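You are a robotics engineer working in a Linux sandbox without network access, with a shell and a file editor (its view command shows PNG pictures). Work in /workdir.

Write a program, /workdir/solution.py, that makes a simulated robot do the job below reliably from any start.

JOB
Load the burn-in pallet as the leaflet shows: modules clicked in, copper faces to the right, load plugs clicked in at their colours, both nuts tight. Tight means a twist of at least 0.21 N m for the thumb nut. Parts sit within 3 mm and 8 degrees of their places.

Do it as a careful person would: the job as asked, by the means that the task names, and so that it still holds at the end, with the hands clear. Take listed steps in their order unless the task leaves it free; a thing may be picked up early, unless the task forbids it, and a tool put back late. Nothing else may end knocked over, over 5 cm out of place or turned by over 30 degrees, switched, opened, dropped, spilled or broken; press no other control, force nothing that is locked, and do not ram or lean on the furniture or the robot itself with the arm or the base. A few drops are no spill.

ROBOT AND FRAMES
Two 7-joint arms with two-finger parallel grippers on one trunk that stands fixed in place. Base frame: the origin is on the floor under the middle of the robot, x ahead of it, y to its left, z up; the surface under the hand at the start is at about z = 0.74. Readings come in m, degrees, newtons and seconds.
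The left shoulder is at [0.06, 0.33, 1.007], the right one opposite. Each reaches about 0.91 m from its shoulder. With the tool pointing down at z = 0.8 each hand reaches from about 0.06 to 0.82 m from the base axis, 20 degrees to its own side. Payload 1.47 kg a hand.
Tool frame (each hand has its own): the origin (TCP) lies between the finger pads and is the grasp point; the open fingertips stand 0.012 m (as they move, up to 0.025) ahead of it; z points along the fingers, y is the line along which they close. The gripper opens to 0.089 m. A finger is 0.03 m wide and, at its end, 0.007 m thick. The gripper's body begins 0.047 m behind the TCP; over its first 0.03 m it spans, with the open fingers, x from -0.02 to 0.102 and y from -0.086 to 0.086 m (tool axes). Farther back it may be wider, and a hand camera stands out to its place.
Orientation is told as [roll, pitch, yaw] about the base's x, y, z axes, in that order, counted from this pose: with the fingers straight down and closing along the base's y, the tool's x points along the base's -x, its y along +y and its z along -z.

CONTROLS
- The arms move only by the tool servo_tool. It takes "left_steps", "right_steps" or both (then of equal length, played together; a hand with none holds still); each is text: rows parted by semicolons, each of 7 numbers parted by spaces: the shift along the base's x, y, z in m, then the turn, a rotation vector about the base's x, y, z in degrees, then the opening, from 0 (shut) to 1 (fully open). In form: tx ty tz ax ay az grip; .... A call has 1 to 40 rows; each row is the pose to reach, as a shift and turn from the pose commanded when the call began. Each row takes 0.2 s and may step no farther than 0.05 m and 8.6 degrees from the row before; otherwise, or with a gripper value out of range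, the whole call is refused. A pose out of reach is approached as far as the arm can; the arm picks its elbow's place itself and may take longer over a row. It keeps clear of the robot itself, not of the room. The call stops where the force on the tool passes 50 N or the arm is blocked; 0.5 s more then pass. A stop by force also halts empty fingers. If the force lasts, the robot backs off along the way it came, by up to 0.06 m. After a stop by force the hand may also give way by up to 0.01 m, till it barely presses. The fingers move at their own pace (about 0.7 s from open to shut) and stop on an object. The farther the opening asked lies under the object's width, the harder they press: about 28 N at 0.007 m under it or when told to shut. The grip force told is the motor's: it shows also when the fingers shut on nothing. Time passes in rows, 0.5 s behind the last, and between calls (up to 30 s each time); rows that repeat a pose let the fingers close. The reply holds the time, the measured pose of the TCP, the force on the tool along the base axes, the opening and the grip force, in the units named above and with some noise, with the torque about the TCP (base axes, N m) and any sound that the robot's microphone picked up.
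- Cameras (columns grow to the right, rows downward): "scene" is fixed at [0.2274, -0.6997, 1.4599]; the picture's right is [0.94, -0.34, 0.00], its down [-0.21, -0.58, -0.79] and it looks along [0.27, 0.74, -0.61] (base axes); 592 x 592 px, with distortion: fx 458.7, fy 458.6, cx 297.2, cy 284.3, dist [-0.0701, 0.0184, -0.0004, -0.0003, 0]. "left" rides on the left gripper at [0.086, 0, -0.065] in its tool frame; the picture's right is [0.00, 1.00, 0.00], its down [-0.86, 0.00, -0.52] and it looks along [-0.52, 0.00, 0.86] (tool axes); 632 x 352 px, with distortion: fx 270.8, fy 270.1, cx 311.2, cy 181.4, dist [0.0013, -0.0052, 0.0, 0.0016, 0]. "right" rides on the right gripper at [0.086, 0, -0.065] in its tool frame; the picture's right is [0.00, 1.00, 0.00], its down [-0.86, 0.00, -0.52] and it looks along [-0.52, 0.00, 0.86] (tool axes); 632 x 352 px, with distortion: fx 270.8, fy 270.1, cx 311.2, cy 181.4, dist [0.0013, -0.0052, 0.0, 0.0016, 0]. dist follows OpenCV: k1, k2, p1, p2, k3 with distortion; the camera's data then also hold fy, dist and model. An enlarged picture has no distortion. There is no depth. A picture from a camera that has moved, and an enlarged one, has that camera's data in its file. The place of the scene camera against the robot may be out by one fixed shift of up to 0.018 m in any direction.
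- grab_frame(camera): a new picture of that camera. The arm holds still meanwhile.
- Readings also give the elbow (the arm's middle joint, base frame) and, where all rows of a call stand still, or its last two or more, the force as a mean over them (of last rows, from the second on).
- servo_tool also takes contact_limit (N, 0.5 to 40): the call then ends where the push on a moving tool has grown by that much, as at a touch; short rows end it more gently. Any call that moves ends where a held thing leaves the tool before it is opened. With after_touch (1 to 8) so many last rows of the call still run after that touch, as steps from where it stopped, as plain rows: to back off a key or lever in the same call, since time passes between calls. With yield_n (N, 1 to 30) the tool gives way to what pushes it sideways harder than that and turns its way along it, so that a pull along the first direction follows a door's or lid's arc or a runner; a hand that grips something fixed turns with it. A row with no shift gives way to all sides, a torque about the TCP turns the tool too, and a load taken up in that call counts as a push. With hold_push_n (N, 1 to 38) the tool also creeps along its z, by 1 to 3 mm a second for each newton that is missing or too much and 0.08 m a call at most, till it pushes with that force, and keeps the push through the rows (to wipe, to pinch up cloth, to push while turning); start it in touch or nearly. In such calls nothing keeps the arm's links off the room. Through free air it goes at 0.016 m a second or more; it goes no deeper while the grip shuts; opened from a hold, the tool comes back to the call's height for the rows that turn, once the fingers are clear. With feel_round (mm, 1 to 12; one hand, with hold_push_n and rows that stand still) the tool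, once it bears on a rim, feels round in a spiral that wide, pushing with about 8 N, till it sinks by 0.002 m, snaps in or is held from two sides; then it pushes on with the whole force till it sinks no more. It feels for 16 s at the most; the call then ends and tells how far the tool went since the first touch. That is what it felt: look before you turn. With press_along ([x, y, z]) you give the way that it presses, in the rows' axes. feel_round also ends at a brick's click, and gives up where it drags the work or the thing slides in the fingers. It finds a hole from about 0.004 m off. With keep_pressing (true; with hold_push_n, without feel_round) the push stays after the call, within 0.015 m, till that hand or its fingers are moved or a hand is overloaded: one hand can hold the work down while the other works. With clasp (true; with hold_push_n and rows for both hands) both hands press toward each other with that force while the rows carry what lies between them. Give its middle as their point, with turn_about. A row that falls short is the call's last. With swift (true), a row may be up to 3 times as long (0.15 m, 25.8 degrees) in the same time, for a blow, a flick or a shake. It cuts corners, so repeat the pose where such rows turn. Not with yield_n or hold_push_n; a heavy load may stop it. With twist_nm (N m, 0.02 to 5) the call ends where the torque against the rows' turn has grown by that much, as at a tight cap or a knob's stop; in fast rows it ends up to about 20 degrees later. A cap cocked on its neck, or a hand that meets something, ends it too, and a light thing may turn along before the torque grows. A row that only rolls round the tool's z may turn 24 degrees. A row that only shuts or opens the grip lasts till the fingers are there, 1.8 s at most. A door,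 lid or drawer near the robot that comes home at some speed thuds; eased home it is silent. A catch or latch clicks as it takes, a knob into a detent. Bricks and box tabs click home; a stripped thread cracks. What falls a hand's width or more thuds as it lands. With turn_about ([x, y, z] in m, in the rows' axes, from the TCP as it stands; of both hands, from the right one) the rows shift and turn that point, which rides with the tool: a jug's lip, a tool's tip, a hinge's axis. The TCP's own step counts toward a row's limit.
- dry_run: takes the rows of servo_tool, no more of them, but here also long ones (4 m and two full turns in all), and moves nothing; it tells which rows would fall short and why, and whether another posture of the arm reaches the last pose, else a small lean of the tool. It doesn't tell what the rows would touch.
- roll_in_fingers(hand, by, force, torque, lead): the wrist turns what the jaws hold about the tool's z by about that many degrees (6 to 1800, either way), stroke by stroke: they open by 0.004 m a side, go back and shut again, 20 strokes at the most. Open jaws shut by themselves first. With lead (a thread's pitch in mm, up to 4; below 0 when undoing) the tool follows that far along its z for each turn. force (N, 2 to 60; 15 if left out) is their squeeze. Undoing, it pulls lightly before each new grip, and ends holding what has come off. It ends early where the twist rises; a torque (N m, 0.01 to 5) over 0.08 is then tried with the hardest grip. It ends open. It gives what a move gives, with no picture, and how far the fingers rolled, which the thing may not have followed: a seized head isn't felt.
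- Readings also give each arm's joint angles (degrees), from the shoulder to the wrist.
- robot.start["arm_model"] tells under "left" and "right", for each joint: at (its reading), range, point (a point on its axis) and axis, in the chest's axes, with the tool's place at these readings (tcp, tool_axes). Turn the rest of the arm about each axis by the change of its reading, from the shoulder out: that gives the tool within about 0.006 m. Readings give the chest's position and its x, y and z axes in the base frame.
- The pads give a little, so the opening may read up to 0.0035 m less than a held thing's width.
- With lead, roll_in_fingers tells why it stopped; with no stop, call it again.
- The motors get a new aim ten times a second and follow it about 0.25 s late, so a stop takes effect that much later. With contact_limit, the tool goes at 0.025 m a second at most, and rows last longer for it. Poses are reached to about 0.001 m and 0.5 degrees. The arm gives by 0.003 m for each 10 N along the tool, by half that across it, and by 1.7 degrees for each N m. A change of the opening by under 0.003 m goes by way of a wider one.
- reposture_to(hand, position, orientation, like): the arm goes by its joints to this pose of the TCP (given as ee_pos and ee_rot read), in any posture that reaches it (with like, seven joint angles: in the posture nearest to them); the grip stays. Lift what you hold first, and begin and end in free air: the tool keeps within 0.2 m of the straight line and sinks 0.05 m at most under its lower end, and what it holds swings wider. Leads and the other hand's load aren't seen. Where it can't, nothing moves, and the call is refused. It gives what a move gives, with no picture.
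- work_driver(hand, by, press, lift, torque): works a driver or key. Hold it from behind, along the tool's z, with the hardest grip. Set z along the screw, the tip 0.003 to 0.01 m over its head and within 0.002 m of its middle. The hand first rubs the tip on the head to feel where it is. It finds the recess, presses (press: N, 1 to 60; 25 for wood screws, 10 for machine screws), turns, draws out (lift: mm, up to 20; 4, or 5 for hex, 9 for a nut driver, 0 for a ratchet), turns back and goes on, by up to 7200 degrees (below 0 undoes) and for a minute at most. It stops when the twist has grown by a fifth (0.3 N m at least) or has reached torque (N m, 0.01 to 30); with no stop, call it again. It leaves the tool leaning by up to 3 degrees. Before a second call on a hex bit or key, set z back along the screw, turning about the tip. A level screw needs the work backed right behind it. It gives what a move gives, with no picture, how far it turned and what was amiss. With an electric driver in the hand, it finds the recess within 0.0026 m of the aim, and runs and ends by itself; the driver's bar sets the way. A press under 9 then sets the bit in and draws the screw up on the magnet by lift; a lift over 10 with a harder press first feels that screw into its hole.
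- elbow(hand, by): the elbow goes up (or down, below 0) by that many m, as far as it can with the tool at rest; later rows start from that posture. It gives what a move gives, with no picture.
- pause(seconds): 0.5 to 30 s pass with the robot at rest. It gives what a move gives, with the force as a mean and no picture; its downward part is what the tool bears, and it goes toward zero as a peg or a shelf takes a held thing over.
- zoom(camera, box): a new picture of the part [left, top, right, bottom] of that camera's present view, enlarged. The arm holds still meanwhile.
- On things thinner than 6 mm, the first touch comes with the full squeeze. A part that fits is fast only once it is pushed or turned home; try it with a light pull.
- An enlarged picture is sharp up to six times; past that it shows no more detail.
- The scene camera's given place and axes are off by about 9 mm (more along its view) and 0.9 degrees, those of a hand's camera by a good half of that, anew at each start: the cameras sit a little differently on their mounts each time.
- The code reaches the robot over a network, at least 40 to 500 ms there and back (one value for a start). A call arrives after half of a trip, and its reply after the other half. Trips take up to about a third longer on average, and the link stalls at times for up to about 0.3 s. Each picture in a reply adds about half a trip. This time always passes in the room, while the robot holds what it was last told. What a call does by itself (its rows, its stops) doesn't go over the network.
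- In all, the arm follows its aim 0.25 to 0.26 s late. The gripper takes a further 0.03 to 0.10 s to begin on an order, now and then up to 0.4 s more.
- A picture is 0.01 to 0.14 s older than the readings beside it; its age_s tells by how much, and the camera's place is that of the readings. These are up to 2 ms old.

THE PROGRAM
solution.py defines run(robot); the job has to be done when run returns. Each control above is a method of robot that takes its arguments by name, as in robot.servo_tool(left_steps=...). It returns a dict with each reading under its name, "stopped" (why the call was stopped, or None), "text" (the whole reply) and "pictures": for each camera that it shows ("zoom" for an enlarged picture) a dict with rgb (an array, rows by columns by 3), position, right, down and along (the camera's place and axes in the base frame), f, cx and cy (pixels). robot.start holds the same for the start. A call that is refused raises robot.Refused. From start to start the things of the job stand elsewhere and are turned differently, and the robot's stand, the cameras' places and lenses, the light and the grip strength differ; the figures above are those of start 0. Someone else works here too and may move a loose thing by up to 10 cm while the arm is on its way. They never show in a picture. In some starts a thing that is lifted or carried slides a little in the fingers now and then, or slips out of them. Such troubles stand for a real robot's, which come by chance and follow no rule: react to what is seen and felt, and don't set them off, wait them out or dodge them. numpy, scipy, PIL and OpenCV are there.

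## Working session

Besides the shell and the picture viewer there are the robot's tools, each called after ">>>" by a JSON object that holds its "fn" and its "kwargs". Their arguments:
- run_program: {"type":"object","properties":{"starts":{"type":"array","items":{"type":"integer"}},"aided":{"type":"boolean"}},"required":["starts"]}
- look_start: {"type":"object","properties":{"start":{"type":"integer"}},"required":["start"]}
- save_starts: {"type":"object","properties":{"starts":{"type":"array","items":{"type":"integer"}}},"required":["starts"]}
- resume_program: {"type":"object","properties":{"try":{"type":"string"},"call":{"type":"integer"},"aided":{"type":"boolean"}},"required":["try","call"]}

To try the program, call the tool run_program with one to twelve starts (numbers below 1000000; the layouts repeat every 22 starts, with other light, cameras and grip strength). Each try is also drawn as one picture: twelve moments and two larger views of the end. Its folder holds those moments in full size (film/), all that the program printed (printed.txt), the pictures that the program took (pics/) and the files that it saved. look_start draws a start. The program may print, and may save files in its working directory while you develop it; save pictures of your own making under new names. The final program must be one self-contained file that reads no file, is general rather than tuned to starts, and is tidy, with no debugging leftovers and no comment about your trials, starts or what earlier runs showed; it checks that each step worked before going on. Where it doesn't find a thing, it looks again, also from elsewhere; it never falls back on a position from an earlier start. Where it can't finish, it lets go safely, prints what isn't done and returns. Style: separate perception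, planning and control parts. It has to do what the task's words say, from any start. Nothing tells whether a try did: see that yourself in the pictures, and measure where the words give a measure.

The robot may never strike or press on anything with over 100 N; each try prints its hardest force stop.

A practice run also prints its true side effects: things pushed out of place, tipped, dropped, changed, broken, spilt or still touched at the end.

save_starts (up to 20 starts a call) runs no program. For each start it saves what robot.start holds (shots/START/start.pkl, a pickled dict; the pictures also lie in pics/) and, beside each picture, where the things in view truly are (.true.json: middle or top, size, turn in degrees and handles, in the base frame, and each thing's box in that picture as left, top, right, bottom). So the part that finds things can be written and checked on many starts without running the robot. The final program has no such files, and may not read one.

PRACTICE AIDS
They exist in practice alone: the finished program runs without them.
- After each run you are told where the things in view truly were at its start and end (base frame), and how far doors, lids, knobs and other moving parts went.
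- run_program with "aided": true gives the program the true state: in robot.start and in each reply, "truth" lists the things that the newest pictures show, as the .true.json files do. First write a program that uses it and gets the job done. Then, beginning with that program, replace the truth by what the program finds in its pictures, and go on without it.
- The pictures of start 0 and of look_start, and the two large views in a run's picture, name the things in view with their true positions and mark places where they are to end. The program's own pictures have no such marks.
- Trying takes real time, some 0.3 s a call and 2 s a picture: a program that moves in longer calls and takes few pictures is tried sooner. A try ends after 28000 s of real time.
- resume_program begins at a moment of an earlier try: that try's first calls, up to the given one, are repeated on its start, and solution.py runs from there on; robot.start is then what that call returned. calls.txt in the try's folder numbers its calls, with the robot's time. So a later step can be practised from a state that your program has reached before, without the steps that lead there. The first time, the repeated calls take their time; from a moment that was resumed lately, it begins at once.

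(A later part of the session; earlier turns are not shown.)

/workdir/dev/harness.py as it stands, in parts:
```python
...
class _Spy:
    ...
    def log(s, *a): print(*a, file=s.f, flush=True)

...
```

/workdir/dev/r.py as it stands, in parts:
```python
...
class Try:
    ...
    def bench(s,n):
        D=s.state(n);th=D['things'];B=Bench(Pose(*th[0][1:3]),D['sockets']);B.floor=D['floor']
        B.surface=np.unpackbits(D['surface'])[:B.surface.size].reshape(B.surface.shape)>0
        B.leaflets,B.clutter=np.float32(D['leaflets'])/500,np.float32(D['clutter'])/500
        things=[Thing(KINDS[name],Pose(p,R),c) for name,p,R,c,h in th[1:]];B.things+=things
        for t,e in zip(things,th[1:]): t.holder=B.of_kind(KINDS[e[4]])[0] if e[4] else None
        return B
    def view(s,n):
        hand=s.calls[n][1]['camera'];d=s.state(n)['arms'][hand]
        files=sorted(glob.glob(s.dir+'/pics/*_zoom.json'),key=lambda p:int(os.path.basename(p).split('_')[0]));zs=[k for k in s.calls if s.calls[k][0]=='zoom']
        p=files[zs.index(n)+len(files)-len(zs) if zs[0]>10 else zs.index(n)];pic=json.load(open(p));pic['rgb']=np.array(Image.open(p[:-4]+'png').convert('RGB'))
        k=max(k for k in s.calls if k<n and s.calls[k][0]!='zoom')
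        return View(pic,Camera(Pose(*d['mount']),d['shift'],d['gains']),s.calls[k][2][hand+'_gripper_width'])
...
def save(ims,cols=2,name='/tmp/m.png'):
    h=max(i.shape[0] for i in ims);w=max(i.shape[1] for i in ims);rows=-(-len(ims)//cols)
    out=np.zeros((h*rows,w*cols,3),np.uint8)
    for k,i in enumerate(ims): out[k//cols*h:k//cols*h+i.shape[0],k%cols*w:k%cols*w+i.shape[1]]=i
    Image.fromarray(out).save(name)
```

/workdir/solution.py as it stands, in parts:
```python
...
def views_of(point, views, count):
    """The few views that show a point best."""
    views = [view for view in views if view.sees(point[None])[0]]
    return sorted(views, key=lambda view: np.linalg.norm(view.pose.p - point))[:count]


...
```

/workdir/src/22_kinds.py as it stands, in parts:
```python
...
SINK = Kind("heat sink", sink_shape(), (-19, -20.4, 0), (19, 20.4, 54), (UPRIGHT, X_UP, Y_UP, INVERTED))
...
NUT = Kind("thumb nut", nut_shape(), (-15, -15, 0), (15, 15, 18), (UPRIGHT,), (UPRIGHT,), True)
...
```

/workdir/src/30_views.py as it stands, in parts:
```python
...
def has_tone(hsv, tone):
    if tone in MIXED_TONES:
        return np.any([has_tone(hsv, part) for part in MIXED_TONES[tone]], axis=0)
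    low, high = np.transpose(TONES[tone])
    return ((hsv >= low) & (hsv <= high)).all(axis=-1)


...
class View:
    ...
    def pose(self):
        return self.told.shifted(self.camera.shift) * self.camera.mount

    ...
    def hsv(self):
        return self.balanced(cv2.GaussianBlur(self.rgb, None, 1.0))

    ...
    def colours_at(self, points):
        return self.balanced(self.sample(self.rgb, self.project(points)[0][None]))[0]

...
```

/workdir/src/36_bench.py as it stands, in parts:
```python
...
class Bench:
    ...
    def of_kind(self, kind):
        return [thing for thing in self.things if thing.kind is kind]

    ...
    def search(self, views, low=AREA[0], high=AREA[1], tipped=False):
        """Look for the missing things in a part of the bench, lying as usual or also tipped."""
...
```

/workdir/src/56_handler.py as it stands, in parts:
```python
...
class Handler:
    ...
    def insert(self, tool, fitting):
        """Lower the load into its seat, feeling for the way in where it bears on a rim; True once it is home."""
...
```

```bash
cd /workdir; python3 - <<'E'
import sys; sys.path.insert(0,'/workdir/dev')
from r import *
np.set_printoptions(precision=2,suppress=True)
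T=Try('017_start4');v=T.view(81);print('copper up',v.hsv[255:275:8,420:470:16].reshape(-1,3))
ims=[]
for s,ns in ((3,(334,)),(2,())):
  T=Try('017_start%d'%s)
  for k in T.states:
    pass
import re
for s in (1,2,3,5):
    T=Try('017_start%d'%s);B=T.bench(46);V=[T.view(n) for n in T.calls if n<=46 and T.calls[n][0]=='zoom']
    for kind in (SINK,NUT):
        H=[]
        for t in B.of_kind(kind):
            for v in views_of(t.middle,V,4):
                H.append(v.colours_at(t.pose(kind.middle+.6*(kind.corners-kind.middle))))
        H=np.vstack(H);print(s,kind.name,np.percentile(H[:,1:],[5,25,50,75,95],axis=0).T.ravel(),has_tone(H,'metal').mean())
    L=open(T.dir+'/log.txt').read()
    for name in ('thumb nut','heat sink'):
        m=re.search(r'#(\d+) zoom .\n  = confirm %s True views 1'%name,L);ims.append(T.view(int(m.group(1))).rgb[:,140:490])
ims=[cv2.resize(i,None,fx=1.3,fy=1.3) for i in ims]
save(ims,4)
E
```

```text
copper up [[23.7   0.63  1.77]
 [24.57  0.64  1.74]
 [23.58  0.65  1.68]
 [22.93  0.67  1.56]
 [24.95  0.63  1.8 ]
 [24.35  0.63  1.79]
 [23.91  0.64  1.72]
 [22.95  0.66  1.57]
 [24.67  0.63  1.79]
 [24.67  0.63  1.79]
 [23.23  0.63  1.72]
 [22.64  0.57  0.46]]
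1 heat sink [0.05 0.07 0.11 0.21 0.33 0.18 0.35 0.6  0.9  1.2 ] 0.8026315789473685
1 thumb nut [0.02 0.04 0.05 0.08 0.21 0.65 0.9  1.07 1.95 2.16] 0.9296875
2 heat sink [0.05 0.09 0.15 0.22 0.39 0.14 0.33 0.59 0.82 1.44] 0.7916666666666666
2 thumb nut [0.03 0.04 0.05 0.05 0.25 0.57 0.92 1.39 1.61 1.73] 0.91015625
3 heat sink [0.02 0.1  0.18 0.23 0.37 0.16 0.35 0.56 0.92 1.4 ] 0.7
3 thumb nut [0.02 0.02 0.05 0.06 0.28 0.63 0.76 1.2  1.35 1.81] 0.89453125
5 heat sink [0.05 0.09 0.14 0.2  0.38 0.09 0.18 0.45 0.73 1.78] 0.8402777777777778
5 thumb nut [0.02 0.03 0.05 0.14 0.28 0.66 0.76 0.98 1.21 1.84] 0.828125
```

View /tmp/m.png

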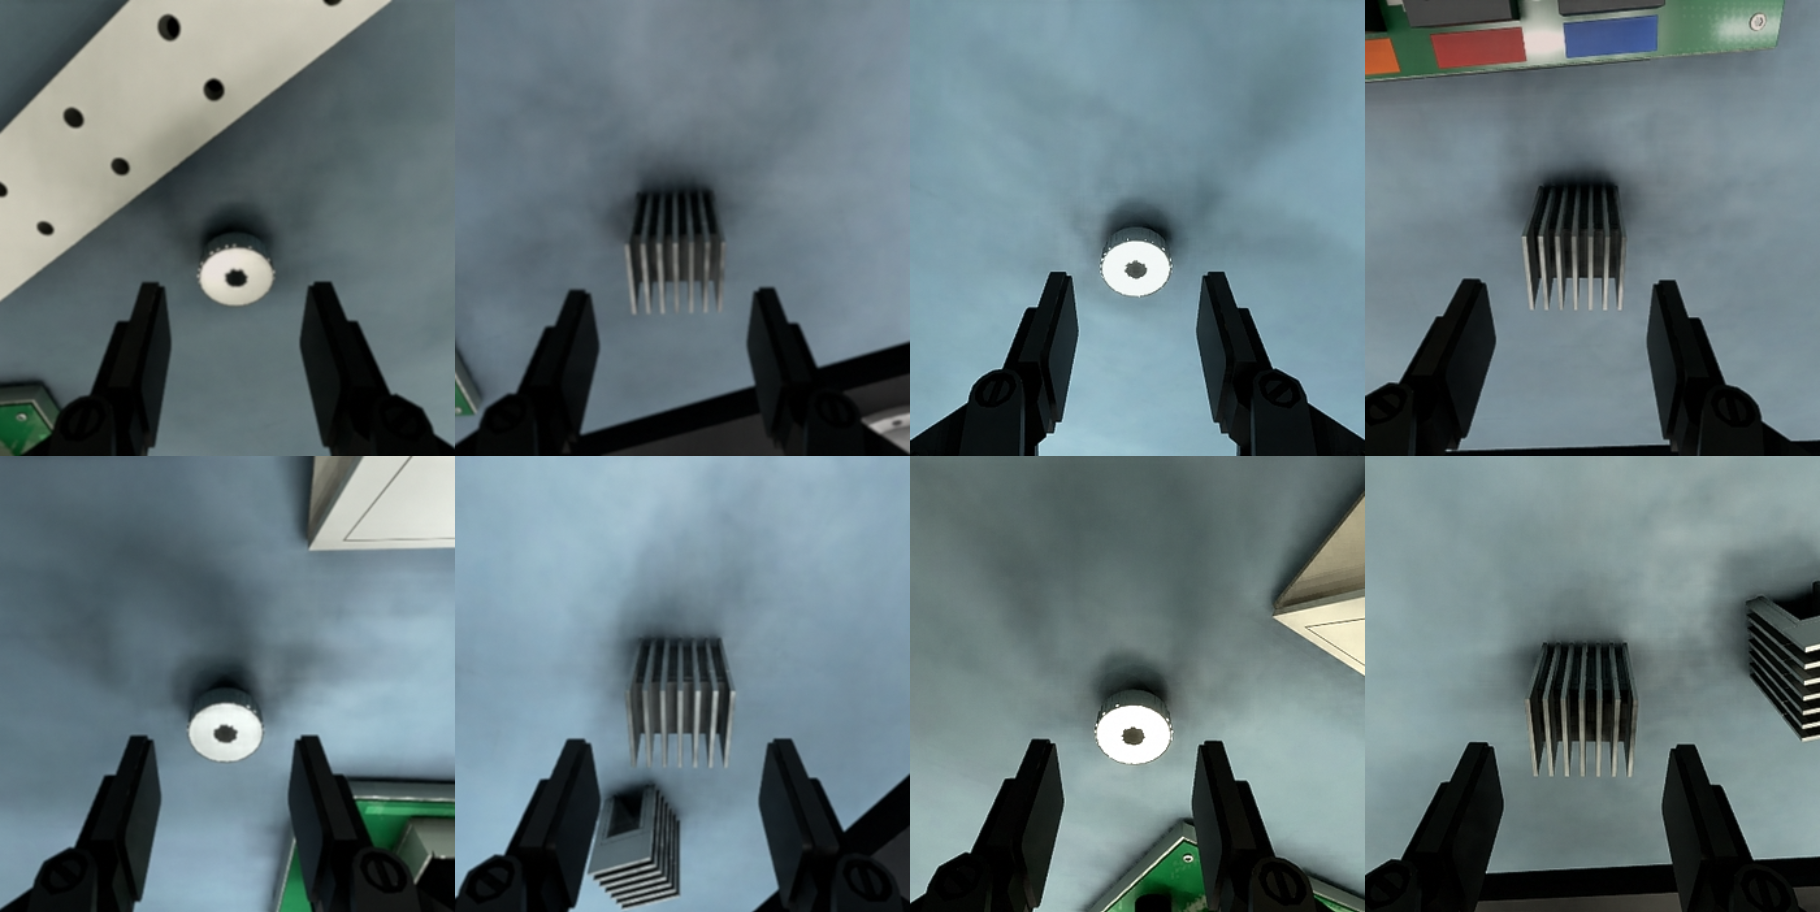

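```bash
cd /workdir && wc -l src/* dev/*.py && cat src/00_header.py src/10_geometry.py src/20_shapes.py
```

```text
    17 src/00_header.py
   117 src/10_geometry.py
   101 src/20_shapes.py
   143 src/21_things.py
    81 src/22_kinds.py
    27 src/23_fittings.py
   150 src/30_views.py
   124 src/32_fit.py
   200 src/34_detect.py
   183 src/36_bench.py
    58 src/38_held.py
   101 src/40_kinematics.py
   120 src/42_grasps.py
   264 src/44_plans.py
    74 src/46_routes.py
   139 src/50_arm.py
   100 src/52_mover.py
   100 src/54_scout.py
   212 src/56_handler.py
    72 src/58_job.py
    68 dev/ba.py
     7 dev/build.py
    21 dev/cal22.py
    32 dev/d.py
     5 dev/ed.py
    13 dev/fit_leaf.py
    42 dev/fit_pallet.py
    64 dev/fit_parts.py
   155 dev/harness.py
    22 dev/kintest.py
     7 dev/load.py
    16 dev/maps.py
    21 dev/o1.py
    14 dev/o2.py
     6 dev/p1.py
    23 dev/p2.py
    16 dev/p3.py
     7 dev/q1.py
    10 dev/q2.py
    23 dev/q3.py
    10 dev/q4.py
    10 dev/q5.py
    31 dev/q6.py
    16 dev/q7.py
    10 dev/q8.py
    33 dev/r.py
    84 dev/shapes_dev.py
    13 dev/sheet.py
     4 dev/sheet2.py
    33 dev/survey_run.py
    13 dev/t1.py
    30 dev/t2.py
    13 dev/t3.py
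    10 dev/t4.py
    22 dev/t5.py
    11 dev/t6.py
    14 dev/t7.py
    98 dev/xlib.py
  3410 total
"""Load the burn-in pallet as its leaflet shows.

The hand cameras survey the bench and are calibrated on the pallet. Every part is then found by
its edges, carried with a grasp that is checked for reach and clearance, measured again in the
fingers, and put in its place: modules, heat sinks, load plugs, sleeves, locking bar, thumb nuts.

The file has five parts: geometry, models, perception, planning, control.
"""
import itertools
from dataclasses import dataclass, field
from functools import cached_property, lru_cache

import cv2
import numpy as np
from scipy import fft, ndimage
from scipy.optimize import linear_sum_assignment
from scipy.spatial.transform import Rotation
# =============================================================================
# Geometry
# =============================================================================

X_AXIS, Y_AXIS, Z_AXIS = np.eye(3)
MM = 1e-3


def unit(v):
    v = np.asarray(v, float)
    return v / np.maximum(np.linalg.norm(v, axis=-1, keepdims=True), 1e-12)


def dot(a, b):
    return np.einsum("...i,...i->...", a, b)


def ring(count):
    """Level unit vectors all the way round."""
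    angles = 2 * np.pi * np.arange(count) / count
    return np.column_stack([np.cos(angles), np.sin(angles), np.zeros(count)])


def corners_of(low, high):
    return np.array(list(itertools.product(*zip(low, high))), float)


def turn(axis, degrees):
    """Rotation matrix about an axis."""
    return Rotation.from_rotvec(unit(axis) * np.radians(degrees)).as_matrix()


def rotation_vector(matrix):
    return Rotation.from_matrix(matrix).as_rotvec(degrees=True)


def wrap(degrees):
    return (degrees + 180.0) % 360.0 - 180.0


class Pose:
    """A rigid transform: rotation R, then shift p."""

    def __init__(self, p=(0.0, 0.0, 0.0), R=None):
        self.p = np.array(p, float)
        self.R = np.eye(3) if R is None else np.array(R, float)

    def __mul__(self, other):
        return Pose(self.R @ other.p + self.p, self.R @ other.R)

    def __call__(self, points):
        return np.asarray(points, float) @ self.R.T + self.p

    def inverse(self):
        return Pose(-self.R.T @ self.p, self.R.T)

    def shifted(self, shift):
        return Pose(self.p + shift, self.R)

    def raised(self, height):
        return self.shifted(height * Z_AXIS)

    def turned(self, rotation, about=None):
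        """This pose after a rotation in the parent frame about a point (its own origin by default)."""
        about = self.p if about is None else about
        return Pose(about + rotation @ (self.p - about), rotation @ self.R)

    def nudged(self, twist):
        """This pose after a small shift and turn (radians) about its origin, in the parent frame."""
        return self.turned(Rotation.from_rotvec(twist[3:]).as_matrix()).shifted(twist[:3])

    def toward(self, other, share):
        """The pose that lies a share of the way to another."""
        twist = np.hstack([other.p - self.p, np.radians(rotation_vector(other.R @ self.R.T))])
        return self.nudged(share * twist)

    def gap(self, other):
        """Distance and angle in degrees to another pose."""
        return np.linalg.norm(self.p - other.p), np.linalg.norm(rotation_vector(other.R @ self.R.T))

    @property
    def yaw(self):
        return np.degrees(np.arctan2(self.R[1, 0], self.R[0, 0]))


def flat_pose(x, y, z, yaw=0.0):
    return Pose((x, y, z), turn(Z_AXIS, yaw))


def evenly_spaced(path, shift, degrees):
    """Poses along a path, after its first, no farther apart than a shift and a turn; corners are kept."""
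    poses = []
    for a, b in zip(path, path[1:]):
        distance, angle = a.gap(b)
        count = max(1, int(np.ceil(max(distance / shift, angle / degrees) - 1e-6)))
        poses += [a.toward(b, (k + 1) / count) for k in range(count)]
    return poses


def nearest_on(path, point):
    """The pose along a path that lies nearest to a point."""
    shares = [np.clip(dot(point - a.p, b.p - a.p) / max(dot(b.p - a.p, b.p - a.p), 1e-12), 0, 1) for a, b in zip(path, path[1:])]
    return min(map(Pose.toward, path, path[1:], shares), key=lambda pose: np.linalg.norm(pose.p - point))


def first_hits(starts, rays, boxes):
    """The share of each ray at which it enters one of some axis-aligned boxes (low and high corners), else infinity."""
    enter, leave = np.zeros((len(boxes), len(rays))), np.ones((len(boxes), len(rays)))
    for k in range(3 if len(boxes) else 0):
        slope = 1.0 / np.where(np.abs(rays[:, k]) < 1e-9, 1e-9, rays[:, k])
        a, b = (boxes[:, 0, k, None] - starts[..., k]) * slope, (boxes[:, 1, k, None] - starts[..., k]) * slope
        enter, leave = np.maximum(enter, np.minimum(a, b)), np.minimum(leave, np.maximum(a, b))
    return np.where(enter < leave, enter, np.inf).min(axis=0, initial=np.inf)


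def hidden_by_boxes(points, eye, boxes):
    return first_hits(points, eye - points, boxes) < np.inf
# =============================================================================
# Models: how things look, and the room they take
# =============================================================================

BRIGHTER, DARKER = 1, -1


class Shape:
    """What a thing looks like: solid boxes, points along its edges, and spots of known colour.

    Sizes are given in mm and kept in m. Each edge point has a tangent, a direction across the
    edge, the normals of the two faces that meet there, a rounding radius, and a contrast: whether
    it gets brighter or darker across the edge, or 0 if that depends on the light. Faint edges help
    a fit where they show, and are not missed where they don't.
    """

    def __init__(self, spacing):
        self.spacing, self.creases = spacing, True
        self.edges, self.solids, self.spots, self.tones = [], [], [], []

    def _add(self, points, tangents, across, face_a, face_b, contrast, radius=0.0, faint=False):
        n = len(points)
        vectors = [np.broadcast_to(v, (n, 3)) for v in (np.asarray(points) * MM, tangents, across, face_a, face_b)]
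        self.edges.append(np.hstack(vectors + [np.tile((contrast, radius * MM, faint), (n, 1))]))

    def line(self, a, b, across, face_a, face_b=None, contrast=0, radius=0.0):
        a, b = np.array(a, float), np.array(b, float)
        n = max(1, round(np.linalg.norm(b - a) / self.spacing))
        points = a + np.outer((np.arange(n) + 0.5) / n, b - a)
        self._add(points, unit(b - a), across, face_a, face_a if face_b is None else face_b, contrast, radius)

    def trace(self, points, tangents, across, face):
        self._add(points, tangents, across, face, face, 0)

    def rectangle(self, centre, half_x, half_y, contrast=0):
        """The outline of a patch that faces up."""
        u, v = half_x * X_AXIS, half_y * Y_AXIS
        for out, along in ((u, v), (-u, v), (v, u), (-v, u)):
            self.line(centre + out - along, centre + out + along, unit(out), Z_AXIS, contrast=contrast)

    def circle(self, centre, radius, face=Z_AXIS, contrast=0, rim=False, faint=False):
        """A level disc or hole, or with rim the edge of a cylinder's end."""
        out = ring(max(8, int(2 * np.pi * radius / self.spacing)))
        self._add(centre + radius * out, np.cross(face, out), out, face, out if rim else face, contrast, faint=faint)

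    def rod(self, x, y, low, high, radius, contrast=0):
        """The two outlines of an upright cylinder's side."""
        for side in (1, -1):
            self.line((x, y, low), (x, y, high), np.zeros(3), np.zeros(3), contrast=contrast, radius=side * radius)

    def solid(self, a, b):
        self.solids.append((np.minimum(a, b) * MM + 0.15 * MM, np.maximum(a, b) * MM - 0.15 * MM))

    def round_solid(self, radius, low, high):
        for x, y, _ in ring(16)[1:4] * radius:
            self.solid((-x, -y, low), (x, y, high))

    def box(self, low, high, radius, creases=True):
        """A solid box with rounded edges; without creases they show only as outlines."""
        self.creases = creases
        self.solid(np.add(low, 0.6 * radius), np.subtract(high, 0.6 * radius))
        ends = np.array([np.add(low, radius), np.subtract(high, radius)], float)
        for (i, j), side_i, side_j in itertools.product(((0, 1), (1, 2), (2, 0)), (0, 1), (0, 1)):
            face_i, face_j = np.eye(3)[i] * (2 * side_i - 1), np.eye(3)[j] * (2 * side_j - 1)
            a, b = ends.copy()
            a[i] = b[i] = ends[side_i, i]
            a[j] = b[j] = ends[side_j, j]
            self.line(a, b, unit(face_i + face_j), face_i, face_j, radius=radius)

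    def paint(self, tone, faces, points):
        points = np.array(list(points), float)
        self.spots.append(np.hstack([points * MM, np.broadcast_to(faces, points.shape)]))
        self.tones += [tone] * len(points)

    def finish(self):
        self.edges, self.spots = np.vstack(self.edges), np.vstack(self.spots or [np.zeros((0, 6))])
        self.solids, self.tones = np.array(self.solids), np.array(self.tones)
        self.radius = np.linalg.norm(self.edges[:, :3], axis=1).max(initial=0.0)
        return self

    def edges_from(self, eye):
        """The edge points that an eye (in the shape's frame) sees: points, tangents, across, contrast, faint."""
        points, tangents, across, face_a, face_b = np.split(self.edges[:, :15], 5, axis=1)
        contrast, radius, faint = self.edges[:, 15:].T
        sight = unit(eye - points)
        a, b = dot(sight, face_a), dot(sight, face_b)
        is_rod, is_crease = ~face_a.any(axis=1), (np.minimum(a, b) > 0) & (dot(face_a, face_b) < 0.5) & (contrast == 0)
        outline = unit(np.cross(tangents, sight))
        outline *= np.sign(np.where(is_rod, radius, dot(outline, across)))[:, None]
        across = np.where(((radius != 0) & ~is_crease)[:, None], outline, across)
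        points = points + np.abs(radius)[:, None] * across
        keep = (is_rod | (np.maximum(a, b) > 0.15)) & (np.abs(dot(sight, tangents)) < 0.96)
        keep &= ~is_crease | (self.creases & (np.minimum(a, b) > 0.15))
        keep[keep] = ~hidden_by_boxes(points[keep], eye, self.solids)
        return points[keep], tangents[keep], across[keep], contrast[keep], (is_crease | (faint > 0))[keep]

    def spots_from(self, eye):
        """The coloured spots that an eye sees well, and their tones."""
        points, faces = np.split(self.spots, 2, axis=1)
        keep = (dot(unit(eye - points), faces) > 0.25) & ~hidden_by_boxes(points, eye, self.solids)
        return points[keep], self.tones[keep]
```

```bash
cd /workdir && cat src/21_things.py src/22_kinds.py src/23_fittings.py
```

```text
SIDES = (-1, 1)
COLOURS = ("blue", "red", "orange", "yellow", "white")
SLOT_X, STUD_X, ROW_Y, SOCKET_Y, LABEL_Y = (-104, -52, 0, 52, 104), (-150, 150), 25, -58, -76
BOARD_TOP, STUD_TOP, PIN_X = 14, 106, (-9.5, 9.5)
RACK_Y, RACK_TOP = (-76, -38, 0, 38, 76), 21
grid = itertools.product


def pallet_shape():
    shape = Shape(3.0)
    shape.solid((-170, -85, 0), (170, 85, BOARD_TOP))
    shape.rectangle((0, 0, BOARD_TOP), 168.8, 83.9)
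    shape.paint("green", Z_AXIS, grid((-135, 135), (-60, -30, 0, 60), [BOARD_TOP]))
    for x, y in grid((-160, 160), (-75, 75)):
        shape.circle((x, y, 14.9), 2.8, contrast=DARKER)
    for x in STUD_X:
        shape.rod(x, ROW_Y, 24, 84, 3.85)
        shape.circle((x, ROW_Y, STUD_TOP), 3.0)
    for x in SLOT_X:
        shape.solid((x - 18, SOCKET_Y - 10, BOARD_TOP), (x + 18, SOCKET_Y + 10, 29.7))
        shape.rectangle((x, SOCKET_Y, 29.7), 18.0, 10.0)
        shape.rectangle((x, LABEL_Y, BOARD_TOP), 18.15, 6.15)
        for pin in PIN_X:
            shape.circle((x + pin, SOCKET_Y, 29.7), 2.15, contrast=BRIGHTER)
        for side in SIDES:
            floor, end = x + side * 13.6, ROW_Y + side * 48.9
            shape.line((floor, ROW_Y - 20, 17.5), (floor, ROW_Y + 20, 17.5), side * X_AXIS, Z_AXIS, contrast=DARKER)
            shape.line((x - 12, end, 33.7), (x + 12, end, 33.7), side * Y_AXIS, Z_AXIS, contrast=DARKER)
            shape.solid((x - 13.9, end, BOARD_TOP), (x + 13.9, end - side * 3, 33.7))
            for out in SIDES:
                wall, start = x + out * 13.9, ROW_Y + side * 21
                shape.line((wall, start, 33.7), (wall, end, 33.7), out * X_AXIS, Z_AXIS, contrast=DARKER)
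                shape.solid((wall, start, BOARD_TOP), (wall - out * 3, end, 33.7))
    return shape.finish()


def rack_shape():
    shape = Shape(3.0)
    shape.solid((-20, -92, 0), (20, 92, RACK_TOP))
    shape.rectangle((0, 0, RACK_TOP), 20, 92, DARKER)
    shape.paint("plug", Z_AXIS, grid((-17, 17), (-88, -57, -19, 19, 57, 88), [RACK_TOP]))
    for x, y in grid(PIN_X, RACK_Y):
        shape.circle((x, y, RACK_TOP), 3.0, contrast=BRIGHTER, faint=True)
    return shape.finish()


def module_shape():
    shape = Shape(2.5)
    shape.box((-10, -45, 0), (10, 45, 42), radius=1.0, creases=False)
    shape.line((-7.6, -41, 42), (-7.6, 41, 42), -X_AXIS, Z_AXIS, contrast=DARKER)
    shape.line((7.6, -41, 42), (7.6, 30, 42), X_AXIS, Z_AXIS, contrast=DARKER)
    shape.line((-7.6, -41.2, 42), (7.6, -41.2, 42), -Y_AXIS, Z_AXIS, contrast=DARKER)
    shape.line((-7.6, 41.2, 42), (3, 41.2, 42), Y_AXIS, Z_AXIS, contrast=DARKER)
    shape.paint("white", Z_AXIS, grid((-5.5, 5.5), (-37, 6, 12), [42]))
    shape.paint("copper", X_AXIS, grid([10], (-30, -15, 0, 15), (14, 28)))
    shape.paint("black", -X_AXIS, grid([-10], (-34, -30, 30, 34), (14, 28)))
    for side in SIDES:
        shape.paint("black", side * Y_AXIS, grid([-2], [side * 45], (14, 28)))
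    return shape.finish()


def sink_shape():
    shape = Shape(2.5)
    shape.solid((-13, -20, 34), (13, 20, 38))
    for side in SIDES:
        shape.solid((side * 10.8, -20, 0), (side * 13, 20, 38))
        shape.line((-10.8, side * 20.4, 34), (10.8, side * 20.4, 34), -Z_AXIS, side * Y_AXIS)
        for end in SIDES:
            x, y, inner, face = side * 19, end * 20.4, side * 10.8, end * Y_AXIS
            shape.line((x, y, 0), (x, y, 54), side * X_AXIS, face, side * X_AXIS)
            shape.line((inner, y, 3), (inner, y, 34), -side * X_AXIS, face)
            shape.line((inner, y, 0), (x, y, 0), -Z_AXIS, face, -Z_AXIS)
        shape.line((side * 10.8, -20, 0), (side * 10.8, 20, 0), -side * X_AXIS, -Z_AXIS)
    for y in 6.5 * np.arange(-3, 4):
        shape.solid((-19, y - 0.9, 38), (19, y + 0.9, 54))
        for side in SIDES:
            x, flank = side * 19, y + side * 0.9
            shape.solid((side * 13, y - 0.9, 0), (x, y + 0.9, 38))
            shape.line((-19, flank, 54), (19, flank, 54), side * Y_AXIS, Z_AXIS, side * Y_AXIS, DARKER)
            shape.line((x, y - 0.9, 54), (x, y + 0.9, 54), side * X_AXIS, Z_AXIS)
    return shape.finish()


def plug_shape():
    shape = Shape(2.0)
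    shape.box((-16, -8, 0), (16, 8, 28), radius=1.5)
    shape.paint("plug", Z_AXIS, grid((-10, -3, 3, 10), (-3, 3), [28]))
    for side in SIDES:
        shape.paint("plug", side * Y_AXIS, grid((-11, -4, 4, 11), [side * 8], (4, 9)))
        shape.paint("plug", side * X_AXIS, grid([side * 16], [0], (8, 20)))
    for x in PIN_X:
        shape.rod(x, 0, -12, 0, 1.8)
        shape.solid((x - 1.2, -1.2, -13), (x + 1.2, 1.2, 0))
        shape.line((x - 0.5, 0, -14), (x + 0.5, 0, -14), -Z_AXIS, Y_AXIS, -Y_AXIS)
    return shape.finish()


def sleeve_shape():
    shape = Shape(2.0)
    shape.rod(0, 0, 1, 65, 11.0, BRIGHTER)
    shape.round_solid(10.9, 0, 66)
    for z, face in ((0, -Z_AXIS), (66, Z_AXIS)):
        shape.circle((0, 0, z), 11.0, face, rim=True)
        shape.circle((0, 0, z), 4.8, face, BRIGHTER, faint=True)
        shape.paint("black", face, ring(8) * 8 + (0, 0, z))
    for z in (12, 33, 54):
        shape.paint("black", ring(8), ring(8) * 11 + (0, 0, z))
    return shape.finish()


def nut_shape():
    shape = Shape(2.0)
    shape.rod(0, 0, 7, 17, 15.0)
    shape.solid((-7, -7, 0), (7, 7, 6))
    shape.round_solid(14.5, 6, 18)
    shape.circle((0, 0, 18), 14.6, rim=True)
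    shape.circle((0, 0, 18), 4.4, contrast=BRIGHTER)
    shape.paint("grey", Z_AXIS, ring(8) * 9.5 + (0, 0, 18))
    return shape.finish()


def bar_shape():
    shape = Shape(4.0)
    shape.box((-165, -14, 0), (165, 14, 12), radius=0.5)
    for z, face in ((0, -Z_AXIS), (12, Z_AXIS)):
        shape.paint("blue", face, grid(np.linspace(-135, 135, 10), [0], [z]))
        for x in STUD_X:
            shape.circle((x, 0, z), 4.5, face)
    return shape.finish()


def fingertip(width):
    """How far the fingertips stand ahead of the TCP at an opening."""
    return 0.012 + np.sqrt(0.055 ** 2 - (width / 2 - 0.009) ** 2) - 0.04204


def finger_boxes(width):
    """Pads, ribs, pivots and links of both fingers in the tool frame."""
    pieces = [(15.5, 0, 7, -39, 0), (8, 7, 13.5, -40, -9), (14, 5, 19, -52, -38),
              (7, 12, 30, -60, -45), (7, 24, 42, -68, -52), (7, 36, 57, -77, -60)]
    boxes = np.array([((-x, inner, back), (x, outer, front)) for x, inner, outer, back, front in pieces]) * MM
    boxes += (0, width / 2, fingertip(width))
    return np.vstack([boxes, np.sort(boxes * (1, -1, 1), axis=1)])
HALF_TURN = turn(Z_AXIS, 180)
UPRIGHT, INVERTED = np.eye(3), turn(Y_AXIS, 180)
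X_UP, X_DOWN, Y_UP, Y_DOWN = turn(Y_AXIS, -90), turn(Y_AXIS, 90), turn(X_AXIS, 90), turn(X_AXIS, -90)


@dataclass(eq=False)
class Kind:
    """A kind of thing: its looks, its box in mm, the ways it can lie (the usual one first), and the
    turns about its middle that leave it as it is."""
    name: str
    shape: Shape
    low: tuple
    high: tuple
    rests: tuple = (UPRIGHT,)
    twins: tuple = (UPRIGHT, HALF_TURN)
    is_round: bool = False

    @cached_property
    def corners(self):
        if self.is_round:
            return np.vstack([ring(16) * self.high[0] + z * Z_AXIS for z in (self.low[2], self.high[2])]) * MM
        return corners_of(self.low, self.high) * MM

    @cached_property
    def middle(self):
        return self.corners.mean(axis=0)

    @cached_property
    def pieces(self):
        """The corners of convex pieces that together hold the thing."""
        if self is not PALLET:
            return [self.corners]
        studs = [np.vstack([ring(8) * 4 + (x, ROW_Y, z) for z in (0, STUD_TOP)]) * MM for x in STUD_X]
        floors = [corners_of((x - 14, ROW_Y - 49, 0), (x + 14, ROW_Y + 49, 18)) * MM for x in SLOT_X]
        return studs + floors + [corners_of(*box) for box in self.shape.solids]

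    def resting(self, rest, x, y, floor, yaw):
        """Its pose when it lies on a floor with its middle over a point."""
        R = turn(Z_AXIS, yaw) @ rest
        return Pose((x, y, floor) - (R @ self.middle) * (1, 1, 0) - (self.corners @ R[2]).min() * Z_AXIS, R)

    def twin_poses(self, pose):
        """All the poses that look like this one."""
        spins = [turn(Z_AXIS, spin) for spin in range(0, 360, 15 if self.is_round else 360)]
        return [pose * Pose().turned(spin @ twin, self.middle) for twin in self.twins for spin in spins]


PALLET = Kind("pallet", pallet_shape(), (-170, -85, 0), (170, 85, BOARD_TOP), twins=(UPRIGHT,))
RACK = Kind("rack", rack_shape(), (-20, -92, 0), (20, 92, RACK_TOP))
MODULE = Kind("power module", module_shape(), (-10, -45, 0), (10, 45, 42),
              (UPRIGHT, X_UP, X_DOWN, INVERTED, Y_UP, Y_DOWN), twins=(UPRIGHT,))
SINK = Kind("heat sink", sink_shape(), (-19, -20.4, 0), (19, 20.4, 54), (UPRIGHT, X_UP, Y_UP, INVERTED))
PLUG = Kind("load plug", plug_shape(), (-16, -8, -14), (16, 8, 28), (Y_UP, X_UP, INVERTED))
SLEEVE = Kind("sleeve", sleeve_shape(), (-11, -11, 0), (11, 11, 66), (UPRIGHT, X_UP), (UPRIGHT, INVERTED), True)
BAR = Kind("locking bar", bar_shape(), (-165, -14, 0), (165, 14, 12))
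NUT = Kind("thumb nut", nut_shape(), (-15, -15, 0), (15, 15, 18), (UPRIGHT,), (UPRIGHT,), True)
PARTS = {MODULE: 5, SINK: 5, PLUG: 5, SLEEVE: 2, BAR: 1, NUT: 2}


@dataclass(eq=False)
class Thing:
    """A thing on the bench. Its holder is the pallet or rack that it sits in."""
    kind: Kind
    pose: Pose
    colour: str = ""
    holder: "Thing" = None

    def __str__(self):
        return f"{self.colour} {self.kind.name}".strip()

    @property
    def middle(self):
        return self.pose(self.kind.middle)

    def overlaps(self, other):
        for a, b in ((self, other), (other, self)):
            core = b.pose.inverse()(a.pose(a.kind.middle + np.linspace(0, 0.8, 5)[:, None, None]
                                           * (a.kind.corners - a.kind.middle))) / MM
            if ((core > b.kind.low) & (core < b.kind.high)).all(axis=-1).any():
                return True
        return False


@dataclass(frozen=True)
class Fitting:
    """How a kind of part goes in: its seats (mm, on the pallet), the way from the first touch to the
    seat (mm), the most that the tool may be tilted, the push (N), and whether it clicks."""
    xs: tuple
    y: float
    z: float
    entry: float
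    tilt: float
    push: float
    clicks: bool = False

    def seat(self, x):
        return Pose(np.array([x, self.y, self.z]) * MM)


FITTINGS = {
    MODULE: Fitting(SLOT_X, ROW_Y, 18, entry=16, tilt=30, push=20, clicks=True),
    SINK: Fitting(SLOT_X, ROW_Y, 26, entry=34, tilt=30, push=8),
    PLUG: Fitting(SLOT_X, SOCKET_Y, 30, entry=14, tilt=66, push=12, clicks=True),
    SLEEVE: Fitting(STUD_X, ROW_Y, 14, entry=92, tilt=30, push=8),
    BAR: Fitting((0,), ROW_Y, 80, entry=26, tilt=12, push=8),
    NUT: Fitting(STUD_X, ROW_Y, 100.3, entry=6, tilt=0, push=6),
}
TIGHT_NUT_Z, THREAD_PITCH = 92, 1.25
```

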